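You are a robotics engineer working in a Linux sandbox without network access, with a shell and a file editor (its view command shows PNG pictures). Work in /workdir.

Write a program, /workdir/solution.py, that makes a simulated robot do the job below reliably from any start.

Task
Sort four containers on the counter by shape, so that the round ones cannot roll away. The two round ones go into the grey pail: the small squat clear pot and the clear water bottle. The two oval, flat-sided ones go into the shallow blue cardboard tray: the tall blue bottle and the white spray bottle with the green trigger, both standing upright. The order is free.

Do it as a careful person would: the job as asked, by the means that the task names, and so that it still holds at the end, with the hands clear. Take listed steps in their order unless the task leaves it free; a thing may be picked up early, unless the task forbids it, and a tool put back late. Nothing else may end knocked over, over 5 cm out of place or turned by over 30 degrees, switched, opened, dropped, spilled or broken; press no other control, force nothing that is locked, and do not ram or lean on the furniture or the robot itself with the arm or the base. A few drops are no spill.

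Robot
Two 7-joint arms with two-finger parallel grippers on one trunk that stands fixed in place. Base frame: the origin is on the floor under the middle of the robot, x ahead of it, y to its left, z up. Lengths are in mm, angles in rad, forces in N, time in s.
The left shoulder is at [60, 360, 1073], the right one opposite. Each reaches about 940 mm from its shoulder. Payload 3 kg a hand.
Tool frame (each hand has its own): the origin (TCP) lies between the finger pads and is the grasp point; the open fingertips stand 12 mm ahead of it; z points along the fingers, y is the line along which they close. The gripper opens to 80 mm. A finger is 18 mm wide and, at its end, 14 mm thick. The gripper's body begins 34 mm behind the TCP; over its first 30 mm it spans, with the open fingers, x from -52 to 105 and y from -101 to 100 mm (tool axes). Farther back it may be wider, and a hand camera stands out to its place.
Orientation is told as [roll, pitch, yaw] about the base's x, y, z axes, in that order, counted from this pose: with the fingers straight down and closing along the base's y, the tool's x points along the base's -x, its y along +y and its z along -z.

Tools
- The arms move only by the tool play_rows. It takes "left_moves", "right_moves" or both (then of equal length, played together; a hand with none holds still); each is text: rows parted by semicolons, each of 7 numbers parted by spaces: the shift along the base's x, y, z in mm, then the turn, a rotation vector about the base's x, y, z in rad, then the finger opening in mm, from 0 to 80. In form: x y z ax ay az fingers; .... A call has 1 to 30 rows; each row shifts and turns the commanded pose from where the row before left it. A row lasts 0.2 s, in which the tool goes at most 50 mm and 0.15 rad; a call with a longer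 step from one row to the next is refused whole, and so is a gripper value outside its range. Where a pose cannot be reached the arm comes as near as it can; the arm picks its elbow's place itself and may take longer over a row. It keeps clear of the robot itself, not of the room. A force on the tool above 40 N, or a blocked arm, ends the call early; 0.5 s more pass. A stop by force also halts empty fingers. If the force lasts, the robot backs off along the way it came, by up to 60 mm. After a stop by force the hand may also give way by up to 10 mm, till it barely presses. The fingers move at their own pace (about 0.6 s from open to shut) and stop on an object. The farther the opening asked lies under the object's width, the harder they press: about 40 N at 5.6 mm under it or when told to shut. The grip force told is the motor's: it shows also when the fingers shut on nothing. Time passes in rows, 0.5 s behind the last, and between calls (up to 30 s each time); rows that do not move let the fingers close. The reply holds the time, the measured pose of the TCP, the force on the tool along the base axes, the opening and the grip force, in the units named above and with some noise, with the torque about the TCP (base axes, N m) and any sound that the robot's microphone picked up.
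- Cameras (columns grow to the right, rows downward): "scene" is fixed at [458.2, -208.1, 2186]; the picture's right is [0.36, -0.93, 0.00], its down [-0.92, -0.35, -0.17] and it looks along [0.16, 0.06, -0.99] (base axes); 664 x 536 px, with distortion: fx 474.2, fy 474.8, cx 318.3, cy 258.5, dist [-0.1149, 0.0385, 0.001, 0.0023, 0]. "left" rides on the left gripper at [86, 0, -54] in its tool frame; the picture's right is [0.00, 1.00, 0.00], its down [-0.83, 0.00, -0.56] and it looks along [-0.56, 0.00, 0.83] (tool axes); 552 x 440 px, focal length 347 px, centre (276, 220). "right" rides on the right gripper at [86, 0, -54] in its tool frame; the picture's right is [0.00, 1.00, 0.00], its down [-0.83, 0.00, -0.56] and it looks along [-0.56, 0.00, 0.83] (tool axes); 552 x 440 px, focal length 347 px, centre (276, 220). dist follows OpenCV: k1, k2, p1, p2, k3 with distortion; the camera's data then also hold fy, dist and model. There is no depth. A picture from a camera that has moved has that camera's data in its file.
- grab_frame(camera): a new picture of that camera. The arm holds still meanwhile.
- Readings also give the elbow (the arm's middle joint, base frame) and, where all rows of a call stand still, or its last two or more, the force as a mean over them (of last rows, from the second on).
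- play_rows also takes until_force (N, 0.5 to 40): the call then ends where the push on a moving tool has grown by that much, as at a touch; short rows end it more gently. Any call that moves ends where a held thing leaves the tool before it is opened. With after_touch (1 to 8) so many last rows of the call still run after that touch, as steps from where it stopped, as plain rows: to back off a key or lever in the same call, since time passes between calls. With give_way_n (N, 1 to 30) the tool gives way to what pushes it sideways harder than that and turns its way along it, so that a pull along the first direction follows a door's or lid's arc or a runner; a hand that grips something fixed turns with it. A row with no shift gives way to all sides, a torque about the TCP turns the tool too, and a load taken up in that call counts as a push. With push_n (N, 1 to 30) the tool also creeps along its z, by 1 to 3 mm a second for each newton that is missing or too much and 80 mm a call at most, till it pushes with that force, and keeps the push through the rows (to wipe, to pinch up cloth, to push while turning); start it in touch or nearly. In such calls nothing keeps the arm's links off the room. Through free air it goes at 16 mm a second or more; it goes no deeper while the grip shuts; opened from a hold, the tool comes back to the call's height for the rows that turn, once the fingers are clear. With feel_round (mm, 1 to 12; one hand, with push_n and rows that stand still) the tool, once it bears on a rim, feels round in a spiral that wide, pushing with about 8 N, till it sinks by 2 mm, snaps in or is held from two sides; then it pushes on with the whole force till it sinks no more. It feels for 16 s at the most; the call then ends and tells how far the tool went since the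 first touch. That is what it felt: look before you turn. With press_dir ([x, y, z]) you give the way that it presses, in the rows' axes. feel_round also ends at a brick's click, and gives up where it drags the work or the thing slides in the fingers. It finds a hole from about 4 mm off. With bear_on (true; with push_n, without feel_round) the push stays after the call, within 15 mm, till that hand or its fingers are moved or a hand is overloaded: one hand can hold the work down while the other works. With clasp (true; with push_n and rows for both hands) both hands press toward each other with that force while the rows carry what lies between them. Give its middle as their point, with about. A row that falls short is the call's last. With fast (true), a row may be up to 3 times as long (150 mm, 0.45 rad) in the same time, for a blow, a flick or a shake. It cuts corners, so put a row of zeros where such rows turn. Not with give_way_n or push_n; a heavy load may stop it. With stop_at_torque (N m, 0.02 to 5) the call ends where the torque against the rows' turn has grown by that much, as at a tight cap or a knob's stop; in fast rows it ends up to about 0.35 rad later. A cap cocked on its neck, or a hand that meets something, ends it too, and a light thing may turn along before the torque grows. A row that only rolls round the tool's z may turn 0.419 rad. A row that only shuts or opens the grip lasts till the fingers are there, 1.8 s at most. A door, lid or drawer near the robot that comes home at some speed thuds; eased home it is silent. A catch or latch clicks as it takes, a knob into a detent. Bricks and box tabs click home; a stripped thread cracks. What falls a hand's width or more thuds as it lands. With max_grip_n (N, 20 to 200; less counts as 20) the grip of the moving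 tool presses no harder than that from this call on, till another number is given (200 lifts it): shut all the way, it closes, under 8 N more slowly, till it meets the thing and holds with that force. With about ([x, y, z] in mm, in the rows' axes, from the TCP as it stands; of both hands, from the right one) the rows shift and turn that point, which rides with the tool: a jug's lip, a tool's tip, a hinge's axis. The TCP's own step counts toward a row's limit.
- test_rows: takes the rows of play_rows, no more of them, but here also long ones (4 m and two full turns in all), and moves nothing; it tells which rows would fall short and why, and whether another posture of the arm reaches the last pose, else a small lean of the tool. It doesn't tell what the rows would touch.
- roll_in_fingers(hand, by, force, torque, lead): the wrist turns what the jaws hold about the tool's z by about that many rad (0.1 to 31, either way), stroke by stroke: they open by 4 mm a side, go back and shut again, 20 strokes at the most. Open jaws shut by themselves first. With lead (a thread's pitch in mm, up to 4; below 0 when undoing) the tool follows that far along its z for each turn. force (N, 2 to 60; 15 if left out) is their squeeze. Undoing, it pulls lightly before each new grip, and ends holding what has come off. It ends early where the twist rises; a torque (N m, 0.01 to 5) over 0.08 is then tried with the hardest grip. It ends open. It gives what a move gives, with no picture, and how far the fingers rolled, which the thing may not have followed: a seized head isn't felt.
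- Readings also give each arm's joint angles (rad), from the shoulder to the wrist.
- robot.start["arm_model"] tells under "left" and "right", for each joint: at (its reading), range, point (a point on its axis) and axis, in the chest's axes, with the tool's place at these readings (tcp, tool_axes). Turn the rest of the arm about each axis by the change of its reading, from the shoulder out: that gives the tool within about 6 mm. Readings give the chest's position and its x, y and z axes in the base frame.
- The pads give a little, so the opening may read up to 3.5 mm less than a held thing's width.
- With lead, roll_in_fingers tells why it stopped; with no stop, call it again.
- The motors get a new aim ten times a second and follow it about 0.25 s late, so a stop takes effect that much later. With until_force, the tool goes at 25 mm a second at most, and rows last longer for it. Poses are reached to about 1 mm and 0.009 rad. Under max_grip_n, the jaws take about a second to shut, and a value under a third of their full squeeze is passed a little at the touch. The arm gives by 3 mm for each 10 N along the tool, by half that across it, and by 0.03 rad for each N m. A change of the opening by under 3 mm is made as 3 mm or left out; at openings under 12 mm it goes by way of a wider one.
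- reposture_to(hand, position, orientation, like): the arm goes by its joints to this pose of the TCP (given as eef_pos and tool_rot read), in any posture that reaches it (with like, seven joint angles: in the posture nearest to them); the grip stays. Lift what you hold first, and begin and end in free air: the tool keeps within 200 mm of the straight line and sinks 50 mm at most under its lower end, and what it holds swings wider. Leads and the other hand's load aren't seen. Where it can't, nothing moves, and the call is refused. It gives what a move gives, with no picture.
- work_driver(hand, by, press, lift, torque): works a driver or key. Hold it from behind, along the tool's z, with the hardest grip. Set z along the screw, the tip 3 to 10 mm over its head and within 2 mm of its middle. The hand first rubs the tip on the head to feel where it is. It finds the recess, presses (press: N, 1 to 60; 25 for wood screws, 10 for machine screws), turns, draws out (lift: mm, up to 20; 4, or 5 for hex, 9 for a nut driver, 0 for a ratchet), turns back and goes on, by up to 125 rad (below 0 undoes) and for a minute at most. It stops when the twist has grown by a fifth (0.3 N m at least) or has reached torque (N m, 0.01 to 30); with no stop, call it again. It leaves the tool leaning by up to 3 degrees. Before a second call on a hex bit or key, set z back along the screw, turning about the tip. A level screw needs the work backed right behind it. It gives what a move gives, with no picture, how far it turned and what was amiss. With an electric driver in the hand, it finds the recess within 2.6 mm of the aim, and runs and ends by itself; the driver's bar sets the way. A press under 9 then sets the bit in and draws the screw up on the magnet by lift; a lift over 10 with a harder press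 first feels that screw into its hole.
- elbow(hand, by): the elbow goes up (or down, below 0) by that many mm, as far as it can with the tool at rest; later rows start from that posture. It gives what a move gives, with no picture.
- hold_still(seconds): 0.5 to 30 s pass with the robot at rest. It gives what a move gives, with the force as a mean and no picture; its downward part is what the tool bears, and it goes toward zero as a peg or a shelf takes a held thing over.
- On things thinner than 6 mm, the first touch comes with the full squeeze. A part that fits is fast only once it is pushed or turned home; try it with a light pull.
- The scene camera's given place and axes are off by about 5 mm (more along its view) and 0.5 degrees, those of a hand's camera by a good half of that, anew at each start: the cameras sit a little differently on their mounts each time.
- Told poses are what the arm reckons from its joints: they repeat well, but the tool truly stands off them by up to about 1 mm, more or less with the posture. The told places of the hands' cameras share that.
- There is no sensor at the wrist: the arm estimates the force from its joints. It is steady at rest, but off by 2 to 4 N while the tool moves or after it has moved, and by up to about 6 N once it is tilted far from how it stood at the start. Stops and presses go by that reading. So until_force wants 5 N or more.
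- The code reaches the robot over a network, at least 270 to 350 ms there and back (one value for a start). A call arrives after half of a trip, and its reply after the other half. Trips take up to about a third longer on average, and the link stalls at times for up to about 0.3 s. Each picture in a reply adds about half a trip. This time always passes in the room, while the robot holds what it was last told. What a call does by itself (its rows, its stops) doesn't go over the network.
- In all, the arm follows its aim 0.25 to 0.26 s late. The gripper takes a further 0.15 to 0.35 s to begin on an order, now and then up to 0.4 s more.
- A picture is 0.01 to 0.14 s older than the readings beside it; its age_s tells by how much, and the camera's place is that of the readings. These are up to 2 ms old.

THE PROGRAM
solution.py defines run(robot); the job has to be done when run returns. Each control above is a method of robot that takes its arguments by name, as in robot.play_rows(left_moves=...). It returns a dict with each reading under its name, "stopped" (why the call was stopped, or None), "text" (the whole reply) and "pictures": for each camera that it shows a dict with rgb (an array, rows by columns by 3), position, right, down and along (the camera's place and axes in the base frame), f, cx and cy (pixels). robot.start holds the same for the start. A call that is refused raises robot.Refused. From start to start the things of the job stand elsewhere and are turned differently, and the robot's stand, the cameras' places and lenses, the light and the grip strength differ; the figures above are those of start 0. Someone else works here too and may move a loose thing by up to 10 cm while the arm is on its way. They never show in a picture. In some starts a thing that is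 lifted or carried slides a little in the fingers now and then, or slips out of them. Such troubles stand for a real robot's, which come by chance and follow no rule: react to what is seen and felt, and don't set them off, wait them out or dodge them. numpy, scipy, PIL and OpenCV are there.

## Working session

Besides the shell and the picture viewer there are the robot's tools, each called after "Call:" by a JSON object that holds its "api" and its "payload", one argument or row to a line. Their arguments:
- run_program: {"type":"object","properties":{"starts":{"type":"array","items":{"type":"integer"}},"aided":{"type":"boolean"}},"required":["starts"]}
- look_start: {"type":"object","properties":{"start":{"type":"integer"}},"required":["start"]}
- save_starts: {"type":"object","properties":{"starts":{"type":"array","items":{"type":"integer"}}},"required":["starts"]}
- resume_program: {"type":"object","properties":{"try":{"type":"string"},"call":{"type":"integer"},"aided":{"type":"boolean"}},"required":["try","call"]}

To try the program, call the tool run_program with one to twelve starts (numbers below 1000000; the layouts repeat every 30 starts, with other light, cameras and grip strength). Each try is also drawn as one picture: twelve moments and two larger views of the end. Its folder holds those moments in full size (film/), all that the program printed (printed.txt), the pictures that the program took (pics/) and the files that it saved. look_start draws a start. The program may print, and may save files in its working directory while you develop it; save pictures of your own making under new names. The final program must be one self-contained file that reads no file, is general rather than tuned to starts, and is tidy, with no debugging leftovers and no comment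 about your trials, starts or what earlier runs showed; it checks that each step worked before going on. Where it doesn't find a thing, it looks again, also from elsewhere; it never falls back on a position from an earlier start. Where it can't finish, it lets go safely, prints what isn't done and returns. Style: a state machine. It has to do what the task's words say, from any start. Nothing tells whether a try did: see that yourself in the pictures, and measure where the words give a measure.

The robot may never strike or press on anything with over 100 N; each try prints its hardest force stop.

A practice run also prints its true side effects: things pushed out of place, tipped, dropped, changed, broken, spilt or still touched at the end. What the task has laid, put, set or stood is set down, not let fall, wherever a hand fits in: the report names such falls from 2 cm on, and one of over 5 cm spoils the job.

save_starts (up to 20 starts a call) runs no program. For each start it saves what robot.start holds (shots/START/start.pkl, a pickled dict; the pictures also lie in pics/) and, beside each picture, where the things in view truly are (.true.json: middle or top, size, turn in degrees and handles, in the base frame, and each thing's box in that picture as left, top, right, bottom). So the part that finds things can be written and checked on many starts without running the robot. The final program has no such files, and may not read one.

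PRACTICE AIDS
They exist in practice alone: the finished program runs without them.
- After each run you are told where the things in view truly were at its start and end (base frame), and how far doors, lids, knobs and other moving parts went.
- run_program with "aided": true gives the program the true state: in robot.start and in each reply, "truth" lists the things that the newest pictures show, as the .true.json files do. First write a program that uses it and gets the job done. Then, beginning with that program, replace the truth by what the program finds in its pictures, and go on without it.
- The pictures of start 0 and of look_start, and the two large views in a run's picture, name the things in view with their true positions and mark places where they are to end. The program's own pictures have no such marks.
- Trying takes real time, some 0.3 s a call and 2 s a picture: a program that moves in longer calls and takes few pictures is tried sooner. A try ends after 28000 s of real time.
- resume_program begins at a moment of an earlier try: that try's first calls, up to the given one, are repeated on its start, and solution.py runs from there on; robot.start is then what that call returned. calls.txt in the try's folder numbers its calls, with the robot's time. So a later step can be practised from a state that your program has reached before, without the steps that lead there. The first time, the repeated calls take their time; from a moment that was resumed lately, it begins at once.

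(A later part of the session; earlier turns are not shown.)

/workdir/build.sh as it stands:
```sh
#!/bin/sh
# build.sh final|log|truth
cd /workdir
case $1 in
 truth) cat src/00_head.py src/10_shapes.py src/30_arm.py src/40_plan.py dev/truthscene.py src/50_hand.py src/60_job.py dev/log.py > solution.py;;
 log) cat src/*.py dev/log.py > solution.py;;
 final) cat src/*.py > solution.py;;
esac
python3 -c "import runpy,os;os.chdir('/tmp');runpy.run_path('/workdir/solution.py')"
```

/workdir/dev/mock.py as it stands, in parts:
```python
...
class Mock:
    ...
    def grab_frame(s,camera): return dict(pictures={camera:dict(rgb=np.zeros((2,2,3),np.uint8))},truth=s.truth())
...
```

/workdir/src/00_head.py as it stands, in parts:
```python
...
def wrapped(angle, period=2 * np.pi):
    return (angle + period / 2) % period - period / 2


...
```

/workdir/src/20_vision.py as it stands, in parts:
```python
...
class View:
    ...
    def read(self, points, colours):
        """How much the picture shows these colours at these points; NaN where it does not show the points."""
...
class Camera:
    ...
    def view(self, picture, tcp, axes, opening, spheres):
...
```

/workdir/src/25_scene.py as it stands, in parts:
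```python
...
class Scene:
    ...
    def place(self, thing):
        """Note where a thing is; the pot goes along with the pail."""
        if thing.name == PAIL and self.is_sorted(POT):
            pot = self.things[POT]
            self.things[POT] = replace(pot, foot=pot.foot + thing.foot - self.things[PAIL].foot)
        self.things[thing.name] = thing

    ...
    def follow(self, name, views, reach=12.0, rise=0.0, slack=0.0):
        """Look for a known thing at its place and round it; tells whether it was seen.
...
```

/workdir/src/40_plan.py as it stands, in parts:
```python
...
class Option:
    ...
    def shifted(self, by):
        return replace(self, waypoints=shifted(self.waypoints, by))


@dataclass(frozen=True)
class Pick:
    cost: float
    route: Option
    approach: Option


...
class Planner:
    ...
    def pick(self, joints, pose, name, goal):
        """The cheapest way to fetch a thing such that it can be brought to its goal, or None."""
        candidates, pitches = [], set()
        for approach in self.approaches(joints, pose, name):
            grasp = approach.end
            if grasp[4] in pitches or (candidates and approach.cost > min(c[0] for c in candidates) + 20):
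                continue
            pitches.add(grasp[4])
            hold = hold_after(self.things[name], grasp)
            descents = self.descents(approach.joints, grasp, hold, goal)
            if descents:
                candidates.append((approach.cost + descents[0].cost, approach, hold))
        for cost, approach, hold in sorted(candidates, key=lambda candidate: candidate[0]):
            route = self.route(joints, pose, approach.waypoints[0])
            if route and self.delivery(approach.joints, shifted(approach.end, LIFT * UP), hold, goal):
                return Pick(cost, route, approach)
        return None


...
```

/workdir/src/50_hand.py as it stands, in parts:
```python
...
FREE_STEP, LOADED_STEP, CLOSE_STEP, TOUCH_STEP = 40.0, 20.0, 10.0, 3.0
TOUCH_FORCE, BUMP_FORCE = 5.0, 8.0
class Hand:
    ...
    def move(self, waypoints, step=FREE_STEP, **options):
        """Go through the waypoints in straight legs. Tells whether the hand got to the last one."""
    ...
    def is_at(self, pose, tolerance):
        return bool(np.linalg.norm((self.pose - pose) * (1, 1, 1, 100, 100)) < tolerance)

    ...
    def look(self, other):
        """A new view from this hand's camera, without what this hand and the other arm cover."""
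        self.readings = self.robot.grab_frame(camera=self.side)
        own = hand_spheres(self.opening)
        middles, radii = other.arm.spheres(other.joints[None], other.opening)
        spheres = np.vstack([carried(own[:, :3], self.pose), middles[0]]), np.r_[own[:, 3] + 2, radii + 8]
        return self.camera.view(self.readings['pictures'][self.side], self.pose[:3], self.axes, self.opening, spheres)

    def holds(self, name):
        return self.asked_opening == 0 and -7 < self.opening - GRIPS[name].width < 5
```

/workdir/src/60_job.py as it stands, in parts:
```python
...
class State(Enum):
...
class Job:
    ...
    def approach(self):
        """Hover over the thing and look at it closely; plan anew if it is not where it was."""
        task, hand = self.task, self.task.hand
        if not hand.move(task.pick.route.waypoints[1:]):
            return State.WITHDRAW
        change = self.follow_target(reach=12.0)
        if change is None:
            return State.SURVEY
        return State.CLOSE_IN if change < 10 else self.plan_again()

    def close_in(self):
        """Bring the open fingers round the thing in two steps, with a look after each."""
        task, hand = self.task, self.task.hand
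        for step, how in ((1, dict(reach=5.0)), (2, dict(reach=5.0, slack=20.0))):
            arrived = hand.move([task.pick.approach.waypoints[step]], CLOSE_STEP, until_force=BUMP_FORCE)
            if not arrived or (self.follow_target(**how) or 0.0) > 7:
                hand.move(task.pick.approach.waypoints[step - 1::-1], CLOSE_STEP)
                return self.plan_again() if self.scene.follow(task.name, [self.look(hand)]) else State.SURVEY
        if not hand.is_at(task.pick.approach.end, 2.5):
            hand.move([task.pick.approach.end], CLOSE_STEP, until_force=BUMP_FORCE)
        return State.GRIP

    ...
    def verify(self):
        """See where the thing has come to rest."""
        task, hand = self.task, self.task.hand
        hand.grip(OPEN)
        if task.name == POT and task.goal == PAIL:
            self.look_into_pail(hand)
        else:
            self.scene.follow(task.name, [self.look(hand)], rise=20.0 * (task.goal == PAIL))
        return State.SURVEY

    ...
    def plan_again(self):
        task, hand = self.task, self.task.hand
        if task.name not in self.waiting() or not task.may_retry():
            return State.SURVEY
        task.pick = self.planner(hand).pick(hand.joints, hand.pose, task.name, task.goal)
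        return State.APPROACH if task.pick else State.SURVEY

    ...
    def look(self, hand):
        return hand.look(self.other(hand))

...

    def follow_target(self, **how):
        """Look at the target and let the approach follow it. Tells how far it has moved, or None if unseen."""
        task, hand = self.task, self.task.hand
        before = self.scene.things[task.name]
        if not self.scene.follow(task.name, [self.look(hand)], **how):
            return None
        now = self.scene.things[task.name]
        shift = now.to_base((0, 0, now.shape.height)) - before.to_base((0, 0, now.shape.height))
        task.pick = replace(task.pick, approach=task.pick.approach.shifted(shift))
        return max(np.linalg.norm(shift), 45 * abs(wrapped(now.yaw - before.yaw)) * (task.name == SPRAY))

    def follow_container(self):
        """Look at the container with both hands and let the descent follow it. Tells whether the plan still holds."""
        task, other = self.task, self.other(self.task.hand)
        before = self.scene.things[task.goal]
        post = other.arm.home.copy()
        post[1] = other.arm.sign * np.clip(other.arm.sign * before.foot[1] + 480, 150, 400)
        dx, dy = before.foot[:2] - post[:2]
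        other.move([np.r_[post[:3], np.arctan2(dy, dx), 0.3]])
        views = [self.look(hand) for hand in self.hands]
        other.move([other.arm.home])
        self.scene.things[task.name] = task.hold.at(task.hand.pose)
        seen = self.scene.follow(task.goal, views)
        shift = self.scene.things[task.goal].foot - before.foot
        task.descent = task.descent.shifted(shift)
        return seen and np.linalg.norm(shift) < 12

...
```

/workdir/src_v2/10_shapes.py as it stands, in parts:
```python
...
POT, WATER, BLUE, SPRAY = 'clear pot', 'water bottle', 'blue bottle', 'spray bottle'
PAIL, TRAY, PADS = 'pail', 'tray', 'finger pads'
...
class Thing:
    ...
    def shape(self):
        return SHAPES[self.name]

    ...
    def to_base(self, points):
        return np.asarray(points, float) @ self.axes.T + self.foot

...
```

Call:
{"api": "run_program", "payload": {
  "starts": [0,1],
  "aided": true
}}

```text
start 0: the program crashed; ended at 6 s after 3 calls; force stops 0; side effects: none; picture: runs/018_start0/film.png
truly, at the start (base frame, mm): spray bottle middle [948.0, -264.0, 1050.0], turned 59.0 degrees; painting set box top [705.0, -600.0, 918.0], turned -169.0 degrees; fabric softener middle [777.0, -322.0, 1046.0], turned -163.0 degrees; touch-up pot middle [618.0, -39.0, 925.0], turned -170.0 degrees; pail grey top [715.0, 210.0, 919.0], turned -12.0 degrees; water bottle middle [771.0, -20.0, 1021.0], turned 99.0 degrees; lid middle [771.0, -20.0, 1125.0], turned 99.0 degrees; lid middle [777.0, -322.0, 1163.0], turned -163.0 degrees; paint pail middle [715.0, 210.0, 998.0], turned -12.0 degrees
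truly, at the end (base frame, mm): spray bottle middle [948.0, -264.0, 1050.0], turned 59.0 degrees; painting set box top [705.0, -600.0, 918.0], turned -169.0 degrees; fabric softener middle [777.0, -322.0, 1046.0], turned -163.0 degrees; touch-up pot middle [618.0, -39.0, 925.0], turned -170.0 degrees; pail grey top [715.0, 210.0, 919.0], turned -12.0 degrees; water bottle middle [771.0, -20.0, 1021.0], turned 99.0 degrees; lid middle [777.0, -322.0, 1163.0], turned -163.0 degrees
Traceback (most recent call last):
  File "solution.py", line 1434, in run
    job.run()
    ~~~~~~~^^
  File "solution.py", line 1070, in run
    state = getattr(self, state.name.lower())()
  File "solution.py", line 1427, in g
    spy.state=nm; t=time.process_time(); log(nm,getattr(job.task,'name',''),getattr(job.task,'goal','')); r=f()
                                                                                                            ~^^
  File "solution.py", line 1082, in survey
    views = [self.look(hand) for hand in self.hands]
             ~~~~~~~~~^^^^^^
  File "solution.py", line 1264, in look
    return hand.look(self.other(hand))
           ~~~~~~~~~^^^^^^^^^^^^^^^^^^
  File "solution.py", line 1006, in look
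    own = hand_spheres(self.opening)
                       ^^^^^^^^^^^^
  File "solution.py", line 965, in opening
    return float(self.reading('opening'))
                 ~~~~~~~~~~~~^^^^^^^^^^^
  File "solution.py", line 957, in reading
    return np.array(self.readings[f'{self.side}_{name}'])
                    ~~~~~~~~~~~~~^^^^^^^^^^^^^^^^^^^^^^^
KeyError: 'left_opening'

start 1: the program crashed; ended at 5 s after 3 calls; force stops 0; side effects: none; picture: runs/018_start1/film.png
truly, at the start (base frame, mm): spray bottle middle [817.0, -336.0, 1050.0], turned -173.0 degrees; painting set box top [705.0, -550.0, 918.0], turned -169.0 degrees; fabric softener middle [594.0, -245.0, 1046.0], turned -120.0 degrees; touch-up pot middle [613.0, 97.0, 925.0], turned -64.0 degrees; pail grey top [638.0, 346.0, 919.0], turned 134.0 degrees; water bottle middle [759.0, 78.0, 1021.0], turned 96.0 degrees; lid middle [594.0, -245.0, 1163.0], turned -120.0 degrees; lid middle [759.0, 78.0, 1125.0], turned 96.0 degrees; paint pail middle [638.0, 346.0, 998.0], turned 134.0 degrees
truly, at the end (base frame, mm): spray bottle middle [817.0, -336.0, 1050.0], turned -173.0 degrees; painting set box top [705.0, -550.0, 918.0], turned -169.0 degrees; fabric softener middle [594.0, -245.0, 1046.0], turned -120.0 degrees; touch-up pot middle [613.0, 97.0, 925.0], turned -64.0 degrees; pail grey top [638.0, 346.0, 919.0], turned 134.0 degrees; water bottle middle [759.0, 78.0, 1021.0], turned 96.0 degrees; lid middle [594.0, -245.0, 1163.0], turned -120.0 degrees
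Traceback (most recent call last):
  File "solution.py", line 1434, in run
    job.run()
    ~~~~~~~^^
  File "solution.py", line 1070, in run
    state = getattr(self, state.name.lower())()
  File "solution.py", line 1427, in g
    spy.state=nm; t=time.process_time(); log(nm,getattr(job.task,'name',''),getattr(job.task,'goal','')); r=f()
                                                                                                            ~^^
  File "solution.py", line 1082, in survey
    views = [self.look(hand) for hand in self.hands]
             ~~~~~~~~~^^^^^^
  File "solution.py", line 1264, in look
    return hand.look(self.other(hand))
           ~~~~~~~~~^^^^^^^^^^^^^^^^^^
  File "solution.py", line 1006, in look
    own = hand_spheres(self.opening)
                       ^^^^^^^^^^^^
  File "solution.py", line 965, in opening
    return float(self.reading('opening'))
                 ~~~~~~~~~~~~^^^^^^^^^^^
  File "solution.py", line 957, in reading
    return np.array(self.readings[f'{self.side}_{name}'])
                    ~~~~~~~~~~~~~^^^^^^^^^^^^^^^^^^^^^^^
KeyError: 'left_opening'
```

```bash
cd /workdir; python3 - <<'E'
p='src/50_hand.py'; s=open(p).read()
s=s.replace("self.readings = self.robot.grab_frame(camera=self.side)\n","picture = self.robot.grab_frame(camera=self.side)['pictures'][self.side]\n")
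s=s.replace("self.camera.view(self.readings['pictures'][self.side], ","self.camera.view(picture, ")
open(p,'w').write(s)
E
./build.sh log
```

```text
(no output)
```

Call:
{"api": "run_program", "payload": {
  "starts": [0,1,3,4],
  "aided": true
}}

```text
start 0: the program ran to its end; ended at 288 s after 144 calls; force stops 0; side effects: none; picture: runs/019_start0/film.png
truly, at the start (base frame, mm): spray bottle middle [948.0, -264.0, 1050.0], turned 59.0 degrees; painting set box top [705.0, -600.0, 918.0], turned -169.0 degrees; fabric softener middle [777.0, -322.0, 1046.0], turned -163.0 degrees; touch-up pot middle [618.0, -39.0, 925.0], turned -170.0 degrees; pail grey top [715.0, 210.0, 919.0], turned -12.0 degrees; water bottle middle [771.0, -20.0, 1021.0], turned 99.0 degrees; lid middle [771.0, -20.0, 1125.0], turned 99.0 degrees; lid middle [777.0, -322.0, 1163.0], turned -163.0 degrees; paint pail middle [715.0, 210.0, 998.0], turned -12.0 degrees
truly, at the end (base frame, mm): spray bottle middle [579.0, -611.0, 1087.0], turned 33.0 degrees; painting set box top [705.0, -600.0, 918.0], turned -169.0 degrees; fabric softener middle [758.0, -580.0, 1083.0], turned -155.0 degrees; touch-up pot middle [696.0, 222.0, 929.0], turned -179.0 degrees; pail grey top [723.0, 206.0, 919.0], turned -11.0 degrees; water bottle middle [752.0, 189.0, 1025.0], turned 100.0 degrees; spray bottle trigger middle [548.0, -631.0, 1177.0], turned to -0.0 degrees (shut 0.0, open 20.0); lid middle [758.0, -580.0, 1200.0], turned -155.0 degrees
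truly, parts that move: spray bottle trigger turns from 0 (shut) to 20 (open) degrees: -0 at the start, -0 to -0 on the way, -0 at the end; dishwasher rinse button slides from 0 (shut) to 3 (open) mm: -0 at the start, -0 to -0 on the way, -0 at the end; peninsula top drawer slides from 0 (shut) to 400 (open) mm: 0 at the start, 0 to 0 on the way, 0 at the end
Done: the pot and the water bottle are in the pail, the two oval bottles stand in the tray.
 | blR29 acgydrv | spR174 acgyPrv | spR125 acgydrv | clL15 acgydrv | waL20 acgydrv []
{'cl': ([-27.0, 16.0, 14.0], 0), 'wa': ([29.0, -17.0, 110.0], 0)}

start 1: the program ran to its end; ended at 266 s after 131 calls; force stops 0; side effects: none; picture: runs/019_start1/film.png
truly, at the start (base frame, mm): spray bottle middle [817.0, -336.0, 1050.0], turned -173.0 degrees; painting set box top [705.0, -550.0, 918.0], turned -169.0 degrees; fabric softener middle [594.0, -245.0, 1046.0], turned -120.0 degrees; touch-up pot middle [613.0, 97.0, 925.0], turned -64.0 degrees; pail grey top [638.0, 346.0, 919.0], turned 134.0 degrees; water bottle middle [759.0, 78.0, 1021.0], turned 96.0 degrees; lid middle [594.0, -245.0, 1163.0], turned -120.0 degrees; lid middle [759.0, 78.0, 1125.0], turned 96.0 degrees; paint pail middle [638.0, 346.0, 998.0], turned 134.0 degrees
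truly, at the end (base frame, mm): spray bottle middle [786.0, -528.0, 1087.0], turned -173.0 degrees; painting set box top [705.0, -550.0, 918.0], turned -169.0 degrees; fabric softener middle [584.0, -568.0, 1083.0], turned -119.0 degrees; touch-up pot middle [666.0, 346.0, 929.0], turned -100.0 degrees; pail grey top [635.0, 342.0, 919.0], turned 134.0 degrees; water bottle middle [603.0, 332.0, 1025.0], turned 98.0 degrees; lid middle [584.0, -568.0, 1200.0], turned -119.0 degrees; lid middle [603.0, 332.0, 1129.0], turned 98.0 degrees; paint pail middle [635.0, 342.0, 998.0], turned 134.0 degrees
truly, parts that move: spray bottle trigger turns from 0 (shut) to 20 (open) degrees: -0 at the start, -0 to -0 on the way, -0 at the end; peninsula top drawer slides from 0 (shut) to 400 (open) mm: 0 at the start, 0 to 0 on the way, 0 at the end; wall anchor case lid turns from 0 (shut) to 120 (open) degrees: -0 at the start, -0 to -0 on the way, -0 at the end
Done: the pot and the water bottle are in the pail, the two oval bottles stand in the tray.
 | spR15 acgydrv | blR1 acgydrv | clL14 acgydrv | waL19 acgydrv []
{'cl': ([31.0, 4.0, 14.0], 0), 'wa': ([-32.0, -10.0, 110.0], 0)}

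start 3: the program ran to its end; ended at 285 s after 136 calls; force stops 0; side effects: none; picture: runs/019_start3/film.png
truly, at the start (base frame, mm): spray bottle middle [872.0, -372.0, 1050.0], turned -5.0 degrees; painting set box top [755.0, -600.0, 918.0], turned -169.0 degrees; fabric softener middle [718.0, -384.0, 1046.0], turned -11.0 degrees; touch-up pot middle [693.0, -168.0, 925.0], turned -88.0 degrees; pail grey top [764.0, 185.0, 919.0], turned 61.0 degrees; water bottle middle [710.0, 11.0, 1021.0], turned -23.0 degrees; lid middle [718.0, -384.0, 1163.0], turned -11.0 degrees; lid middle [710.0, 11.0, 1125.0], turned -23.0 degrees; spray bottle trigger middle [836.0, -369.0, 1140.0], turned to -0.0 degrees (shut 0.0, open 20.0)
truly, at the end (base frame, mm): spray bottle middle [630.0, -619.0, 1087.0], turned -10.0 degrees; painting set box top [755.0, -600.0, 918.0], turned -169.0 degrees; fabric softener middle [848.0, -575.0, 1083.0], turned -11.0 degrees; touch-up pot middle [772.0, 208.0, 929.0], turned -98.0 degrees; water bottle middle [754.0, 145.0, 1025.0], turned -26.0 degrees; spray bottle trigger middle [594.0, -613.0, 1177.0], turned to -0.0 degrees (shut 0.0, open 20.0)
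truly, parts that move: spray bottle trigger turns from 0 (shut) to 20 (open) degrees: -0 at the start, -0 to -0 on the way, -0 at the end; dishwasher rinse button slides from 0 (shut) to 3 (open) mm: -0 at the start, -0 to -0 on the way, -0 at the end; dishwasher start button slides from 0 (shut) to 3 (open) mm: -0 at the start, -0 to -0 on the way, -0 at the end; dishwasher cancel button slides from 0 (shut) to 3 (open) mm: -0 at the start, -0 to -0 on the way, -0 at the end; peninsula top drawer slides from 0 (shut) to 400 (open) mm: 0 at the start, 0 to 0 on the way, 0 at the end
Done: the pot and the water bottle are in the pail, the two oval bottles stand in the tray.
 | blR41 acgydrv | spR25 acgydrv | clL44 ac | clL42 acgydrv | waL28 acgydrv []
{'cl': ([11.0, 30.0, 14.0], 0), 'wa': ([-7.0, -33.0, 110.0], 0)}

start 4: the program ran to its end; ended at 284 s after 138 calls; force stops 0; side effects: none; picture: runs/019_start4/film.png
truly, at the start (base frame, mm): spray bottle middle [893.0, -235.0, 1050.0], turned -173.0 degrees; painting set box top [655.0, -650.0, 918.0], turned -169.0 degrees; fabric softener middle [570.0, -257.0, 1046.0], turned -121.0 degrees; touch-up pot middle [576.0, -32.0, 925.0], turned 164.0 degrees; pail grey top [595.0, 249.0, 919.0], turned 8.0 degrees; water bottle middle [755.0, -77.0, 1021.0], turned 96.0 degrees; lid middle [570.0, -257.0, 1163.0], turned -121.0 degrees; lid middle [755.0, -77.0, 1125.0], turned 96.0 degrees; paint pail middle [595.0, 249.0, 998.0], turned 8.0 degrees
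truly, at the end (base frame, mm): spray bottle middle [537.0, -669.0, 1087.0], turned -168.0 degrees; painting set box top [655.0, -650.0, 918.0], turned -169.0 degrees; fabric softener middle [749.0, -627.0, 1083.0], turned -129.0 degrees; touch-up pot middle [625.0, 237.0, 950.0], turned 146.0 degrees; water bottle middle [569.0, 227.0, 1025.0], turned 99.0 degrees; lid middle [569.0, 227.0, 1129.0], turned 99.0 degrees; lid middle [749.0, -627.0, 1200.0], turned -129.0 degrees
truly, parts that move: spray bottle trigger turns from 0 (shut) to 20 (open) degrees: -0 at the start, -0 to -0 on the way, -0 at the end; peninsula top drawer slides from 0 (shut) to 400 (open) mm: 0 at the start, 0 to 0 on the way, 0 at the end; dishwasher rinse button slides from 0 (shut) to 3 (open) mm: -0 at the start, -0 to -0 on the way, -0 at the end; wall anchor case lid turns from 0 (shut) to 120 (open) degrees: -0 at the start, -0 to -0 on the way, -0 at the end
Done: the pot and the water bottle are in the pail, the two oval bottles stand in the tray.
 | blR18 acgydrv | spR21 acgyW | spR3 acgydrv | clL14 acgydrv | waL28 acgydrv ['t111 carry and): the held thing left the tool; the comma']
{'cl': ([30.0, -11.0, 35.0], 79), 'wa': ([-26.0, -21.0, 110.0], 0)}
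```

```bash
cd /workdir; grep -n -A60 "^choose.*$" runs/019_start0/log.txt | sed -n '/approach clear pot/,$p' | cut -c1-170 | head -75
```

```text
170-approach clear pot pail
171-   89 t188 left [616.6, -42.5, 1027.2] F [0.0, 0.1, -1.7] o 80.1 0.0  
172-   90 look 36 left
173-  -> CLOSE_IN cpu 0.1  tr 8/-0 pa 3 bl 1/4 sp 1/-0 wa 2 cl 1
174-close_in clear pot pail
175-   91 t192 left [617.8, -37.1, 967.6] F [-0.7, -0.9, -0.7] o 80.1 0.0  
176-   92 look 37 left
177-   93 t195 left [618.7, -39.0, 930.9] F [0.6, -1.3, -0.4] o 80.1 0.0  
178-   94 look 38 left
179-  -> GRIP cpu 0.4  tr 8/-0 pa 3 bl 1/4 sp 1/-0 wa 2 cl 1
180-grip clear pot pail
181-   95 t198 left [618.3, -38.6, 931.4] F [0.9, -0.6, -1.6] o 64.5 19.1  
182-   96 t200 left [618.3, -38.9, 971.8] F [-0.9, -0.6, -2.3] o 64.5 18.6  
183-      truth clear pot [618. -39. 915.] -> [618. -39. 955.] yaw -170 tilt 0
184-  -> CARRY cpu 0.0  tr 8/-0 pa 3 bl 1/4 sp 1/-0 wa 2 cl 1
185-carry clear pot pail
186-   97 t203 left [620.7, 10.8, 971.5] F [-0.8, -0.9, -1.7] o 64.5 18.8  
187-      truth clear pot [618. -39. 955.] -> [621.  11. 955.] yaw -172 tilt 0
188-   98 t205 left [621.7, 11.5, 1127.3] F [-0.6, -0.5, -2.0] o 64.5 19.1  
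189-      truth clear pot [621.  11. 955.] -> [ 622.   12. 1111.] yaw -172 tilt 0
190-   99 t208 left [690.6, 229.1, 1125.3] F [-0.5, -0.9, -1.4] o 64.5 18.8  
191-      truth clear pot [ 622.   12. 1111.] -> [ 691.  229. 1109.] yaw -177 tilt 0
192-   100 t211 right [430.3, -268.3, 1379.9] F [-1.8, -0.8, -0.3] o 80.1 0.0  
193-   101 look 39 left
194-   102 look 40 right
195-   103 t215 right [429.9, -399.0, 1380.2] F [-0.7, 0.6, 1.1] o 80.1 0.0  
196-  -> SET_DOWN cpu 1.3  tr 8/-0 pa 1 bl 1/4 sp 1/-0 wa 2 cl 0
197-set_down clear pot pail
198-   104 t219 left [691.4, 227.6, 1052.3] F [1.0, -0.6, -0.7] o 64.5 19.3  
199-      truth clear pot [ 690.  229. 1109.] -> [ 691.  228. 1036.] yaw -177 tilt 0
200-  -> RELEASE cpu 0.0  tr 8/-0 pa 1 bl 1/4 sp 1/-0 wa 2 cl 2
201-release clear pot pail
202-   105 t221 left [691.4, 227.1, 1052.4] F [0.2, -0.6, -1.4] o 73.3 0.1  thud
203-      truth clear pot [ 691.  228. 1036.] -> [693. 220. 919.] yaw -174 tilt 0
204-   106 t222 left [691.3, 227.0, 1146.5] F [-0.5, -1.1, -0.2] o 73.3 0.1  
205-  -> VERIFY cpu 0.0  tr 8/-0 pa 1 bl 1/4 sp 1/-0 wa 2 cl 8
206-verify clear pot pail
207-   107 t224 left [691.3, 226.9, 1147.0] F [-0.8, -0.9, 0.0] o 80.1 0.2  
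208-   108 t226 left [700.1, 213.8, 1214.9] F [0.7, -1.6, -0.4] o 80.1 0.1  
209-   109 look 41 left
210-  -> SURVEY cpu 0.3  tr 8/-0 pa 1 bl 1/4 sp 1/-0 wa 2 cl 2
211-survey clear pot pail
212-   110 t230 left [430.2, 399.7, 1380.7] F [1.4, 0.3, -1.8] o 80.1 0.1  
213-   111 look 42 left
214-   112 look 43 right
215-  -> CHOOSE cpu 1.1  tr 8/-0 pa 1 bl 1/4 sp 1/-0 wa 2 cl 2
216:choose clear pot pail
217-  -> APPROACH cpu 1.1  tr 8/-0 pa 1 bl 1/4 sp 1/-0 wa 2 cl 2
218-  grasp [ 7.6975e+02 -2.1900e+01  1.1180e+03 -3.8000e-01  2.8000e-01]
219-approach water bottle pail
220-   113 t237 left [734.1, -5.0, 1211.1] F [-0.4, -0.2, -1.5] o 80.1 0.1  
221-   114 look 44 left
222-  -> CLOSE_IN cpu 0.1  tr 8/-0 pa 1 bl 1/4 sp 1/-0 wa 1 cl 2
223-close_in water bottle pail
224-   115 t241 left [765.2, -17.1, 1152.2] F [0.2, -0.2, -0.5] o 80.1 0.0  
225-   116 look 45 left
226-   117 t244 left [770.4, -20.1, 1117.3] F [-0.3, 0.0, -1.5] o 80.1 0.1  
227-   118 look 46 left
228-  -> GRIP cpu 0.2  tr 8/-0 pa 1 bl 1/4 sp 1/-0 wa 0 cl 2
229-grip water bottle pail
230-   119 t246 left [770.4, -20.1, 1117.3] F [-0.3, -0.1, -1.4] o 31.5 40.4  
231-   120 t248 left [771.0, -20.4, 1157.5] F [-0.1, 0.5, -5.7] o 31.5 39.6  
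232-      truth water bottle [771. -20. 915.] -> [772. -21. 955.] yaw 99 tilt 0
233-   121 look 47 left
234-  -> CARRY cpu 0.1  tr 8/-0 pa 1 bl 1/4 sp 1/-0 wa 1 cl 2
235-carry water bottle pail
236-   122 t250 left [758.5, -13.5, 1157.6] F [0.6, 0.9, -6.9] o 31.5 39.6  
237-      truth water bottle [772. -21. 955.] -> [759. -14. 955.] yaw 99 tilt 0
238-   123 look 48 left
239-   124 t252 left [740.5, 29.0, 1157.2] F [0.3, 0.4, -6.7] o 31.5 40.2  
240-      truth water bottle [759. -14. 955.] -> [742.  29. 955.] yaw 99 tilt 0
241-   125 look 49 left
242-   126 t256 left [697.0, 51.5, 1312.6] F [0.1, 0.7, -7.1] o 31.5 40.2  
243-      truth water bottle [742.  29. 955.] -> [ 698.   51. 1110.] yaw 99 tilt 0
244-   127 look 50 left
```

```bash
cd /workdir; sed -n '/^approach clear pot/,/^grip clear/p' runs/019_start3/log.txt | cut -c1-170 | head -50; for s in 0 1 3 4; do grep -e '->.*cpu' runs/019_start$s/log.txt | awk '{s+=$4} END {print "cpu",s}'; done
```

```text
approach clear pot pail
   70 t148 left [674.4, -151.9, 1025.8] F [-0.8, 0.0, -0.6] o 80.0 0.1  
   71 look 29 left
  -> CLOSE_IN cpu 0.1  tr 6/-0 pa 2 bl 1/2 sp 1/-1 wa 1 cl 1
close_in clear pot pail
   72 t152 left [691.9, -163.9, 967.3] F [-2.5, -0.4, 0.3] o 80.0 0.0  
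      truth clear pot [ 693. -168.  915.] -> [ 699. -112.  915.] yaw -87 tilt 0
   73 look 30 left
   74 t156 left [679.4, -94.3, 1026.3] F [-1.1, -2.5, -0.2] o 80.0 0.1  
   75 look 31 left
  -> SURVEY cpu 6.5  tr 6/-0 pa 2 bl 1/2 sp 1/-1 wa 1 cl 1
survey clear pot pail
   76 t168 left [429.5, 400.1, 1379.6] F [0.2, 1.4, -0.2] o 80.0 0.1  
   77 look 32 left
   78 look 33 right
  -> CHOOSE cpu 1.1  tr 6/-0 pa 2 bl 1/2 sp 1/-1 wa 1 cl 1
choose clear pot pail
  -> APPROACH cpu 6.6  tr 6/-0 pa 2 bl 1/2 sp 1/-1 wa 1 cl 1
  grasp [ 6.9879e+02 -1.1118e+02  9.3200e+02  7.9000e-01  1.4000e-01]
approach clear pot pail
   79 t182 left [678.7, -104.6, 1027.9] F [-2.1, -1.9, 2.1] o 80.0 0.1  
   80 look 34 left
  -> CLOSE_IN cpu 0.2  tr 6/-0 pa 2 bl 1/2 sp 1/-1 wa 1 cl 1
close_in clear pot pail
   81 t186 left [697.3, -114.2, 967.3] F [-0.9, 0.4, 0.9] o 80.0 0.0  
   82 look 35 left
   83 t189 left [699.8, -113.7, 932.4] F [-1.9, -2.3, 2.6] o 80.0 0.1  
   84 look 36 left
  -> GRIP cpu 0.4  tr 6/-0 pa 2 bl 1/2 sp 1/-1 wa 1 cl 1
grip clear pot pail
cpu 46.4
cpu 50.3
cpu 54.2
cpu 47.9
```

```bash
cd /workdir; sed -n '/^carry water/,$p' runs/019_start0/log.txt | cut -c1-150 | tail -32; echo; sed -n '/^carry water/,$p' runs/019_start1/log.txt | cut -c1-150 | tail -22
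```

```text
   132 look 53 right
   133 t266 right [430.2, -400.4, 1379.2] F [-0.9, 0.7, 0.4] o 80.1 0.1  
  -> SET_DOWN cpu 0.9  tr 8/-0 pa 5 bl 1/4 sp 1/-0 wa 1 cl 5
set_down water bottle pail
   134 t267 left [750.1, 190.6, 1311.6] F [-0.2, 0.9, -6.7] o 31.5 40.0  
      truth water bottle [ 746.  192. 1110.] -> [ 751.  190. 1109.] yaw 100 tilt 0
   135 t274 left [750.6, 190.6, 1146.9] F [-0.3, 0.5, -6.2] o 31.5 39.5  
      truth clear pot [693. 220. 919.] -> [699. 217. 919.] yaw -173 tilt 0
      truth pail [715. 210. 915.] -> [721. 207. 915.] yaw -11 tilt 0
      truth water bottle [ 751.  190. 1109.] -> [751. 190. 944.] yaw 99 tilt 0
   136 t276 left [750.3, 190.7, 1139.1] F [0.5, 1.9, -3.6] o 31.5 39.9 stopped in row 5 (left hand): the force on the tool changed by as much as was a
      truth water bottle [751. 190. 944.] -> [752. 190. 936.] yaw 100 tilt 1
   137 t278 left [750.7, 190.4, 1137.6] F [-0.3, 1.7, -4.9] o 31.5 39.9 stopped in row 3 (left hand): the force on the tool changed by as much as was 
      truth clear pot [700. 217. 918.] -> [699. 221. 919.] yaw -179 tilt 0
  -> RELEASE cpu 0.0  tr 8/-0 pa 5 bl 1/4 sp 1/-0 wa 7 cl 1
release water bottle pail
   138 t280 left [750.6, 190.8, 1139.0] F [0.2, 1.0, -0.4] o 80.1 0.1  
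      truth clear pot [699. 221. 919.] -> [696. 222. 919.] yaw -179 tilt 0
      truth water bottle [752. 190. 935.] -> [752. 189. 919.] yaw 100 tilt 0
   139 t281 left [734.2, 197.4, 1232.7] F [-0.9, 0.8, -1.0] o 80.1 0.0  
  -> VERIFY cpu 0.0  tr 8/-0 pa 5 bl 1/4 sp 1/-0 wa 1 cl 3
verify water bottle pail
   140 t282 left [734.1, 197.2, 1232.5] F [-0.8, 1.4, -0.8] o 80.1 0.1  
   141 look 54 left
  -> SURVEY cpu 0.1  tr 8/-0 pa 5 bl 1/4 sp 1/-0 wa 2 cl 3
survey water bottle pail
   142 t286 left [430.3, 400.2, 1379.6] F [-0.8, 0.7, -2.2] o 80.1 0.1  
   143 look 55 left
   144 look 56 right
  -> CHOOSE cpu 1.2  tr 8/-0 pa 5 bl 1/4 sp 1/-0 wa 2 cl 3
choose water bottle pail
  -> FINISH cpu 0.0  tr 8/-0 pa 5 bl 1/4 sp 1/-0 wa 2 cl 3

      truth water bottle [ 602.  327. 1111.] -> [ 603.  331. 1110.] yaw 98 tilt 0
   123 t254 left [603.8, 331.5, 1145.6] F [0.5, 0.0, -4.4] o 31.3 34.0  
      truth clear pot [663. 325. 950.] -> [668. 347. 919.] yaw -100 tilt 0
      truth water bottle [ 603.  331. 1110.] -> [604. 332. 943.] yaw 99 tilt 0
   124 t257 left [603.5, 331.4, 1121.9] F [0.3, -1.4, -2.2] o 31.3 33.8 stopped in row 11 (left hand): the force on the tool changed by as much as was
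      truth water bottle [604. 332. 943.] -> [603. 332. 919.] yaw 98 tilt 0
  -> RELEASE cpu 0.0  tr 5/-0 pa 2 bl 1/4 wa 5 cl 10 sp 0/-0
release water bottle pail
   125 t258 left [603.7, 331.3, 1122.2] F [0.4, -1.8, 0.9] o 79.9 0.1  
   126 t260 left [595.3, 333.6, 1216.4] F [0.4, -0.9, 0.4] o 79.9 0.1  
  -> VERIFY cpu 0.0  tr 5/-0 pa 2 bl 1/4 wa 1 cl 10 sp 0/-0
verify water bottle pail
   127 t261 left [595.2, 333.5, 1216.1] F [0.3, -1.1, 0.4] o 79.9 0.0  
   128 look 48 left
  -> SURVEY cpu 0.1  tr 5/-0 pa 2 bl 1/4 wa 2 cl 10 sp 0/-0
survey water bottle pail
   129 t265 left [429.8, 400.3, 1380.4] F [1.4, -0.8, -0.3] o 79.9 0.1  
   130 look 49 left
   131 look 50 right
  -> CHOOSE cpu 1.5  tr 5/-0 pa 2 bl 1/4 wa 2 cl 10 sp 0/-0
choose water bottle pail
  -> FINISH cpu 0.0  tr 5/-0 pa 2 bl 1/4 wa 2 cl 10 sp 0/-0
```

View /workdir/runs/019_start0/film.png

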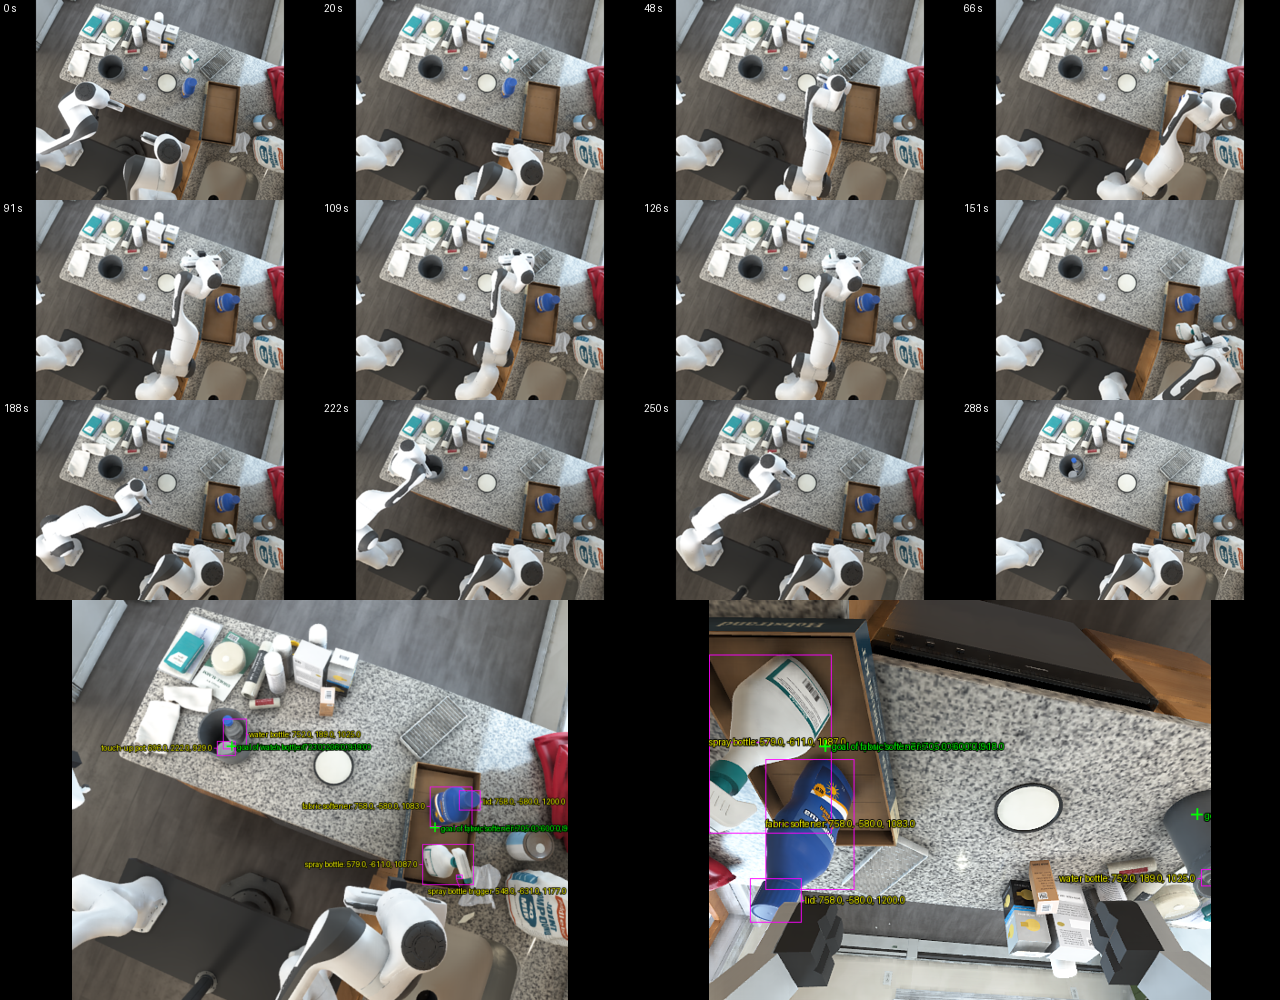

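```bash
cd /workdir; python3 - <<'E'
p='src/60_job.py'; s=open(p).read()
old=s[s.index('        change = self.follow_target(reach=12.0)'):s.index('        if not hand.is_at(task.pick.approach.end')]
new='''        if not self.see_target():
            return State.SURVEY
        return State.CLOSE_IN if self.adjust_approach(10.0) else self.plan_again()

    def close_in(self):
        """Bring the open fingers round the thing in two steps, with a look after each."""
        task, hand = self.task, self.task.hand
        for step, slack in ((1, 0.0), (2, 20.0)):
            arrived = hand.move([task.pick.approach.waypoints[step]], CLOSE_STEP, until_force=BUMP_FORCE)
            seen = self.see_target(reach=5.0, slack=slack) or step == 2
            if not (arrived and seen and self.adjust_approach(7.0)):
                hand.move(task.pick.approach.waypoints[step - 1::-1], CLOSE_STEP)
                return self.plan_again() if self.see_target() else State.SURVEY
'''
s=s.replace(old,new)
old=s[s.index('    def follow_target'):s.index('    def follow_container')]
new='''    def see_target(self, **how):
        return self.scene.follow(self.task.name, [self.look(self.task.hand)], **how)

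    def adjust_approach(self, tolerance):
        """Let the approach follow a small change in the target's place. Tells whether the plan still holds."""
        pick, now = self.task.pick, self.scene.things[self.task.name]
        top = (0, 0, now.shape.height)
        shift = now.to_base(top) - pick.thing.to_base(top)
        if np.linalg.norm(shift) > tolerance or now.name == SPRAY and abs(wrapped(now.yaw - pick.thing.yaw)) > 0.2:
            return False
        self.task.pick = replace(pick, thing=now, approach=pick.approach.shifted(shift))
        return True

'''
s=s.replace(old,new)
s=s.replace("self.scene.follow(task.name, [self.look(hand)], rise=20.0 * (task.goal == PAIL))","self.see_target(rise=20.0 * (task.goal == PAIL))")
open(p,'w').write(s)
p='src/40_plan.py'; s=open(p).read()
s=s.replace('''class Pick:
    cost: float
''','''class Pick:
    thing: Thing
    cost: float
''')
s=s.replace("return Pick(cost, route, approach)","return Pick(self.things[name], cost, route, approach)")
open(p,'w').write(s)
E
./build.sh log
```

```text
(no output)
```

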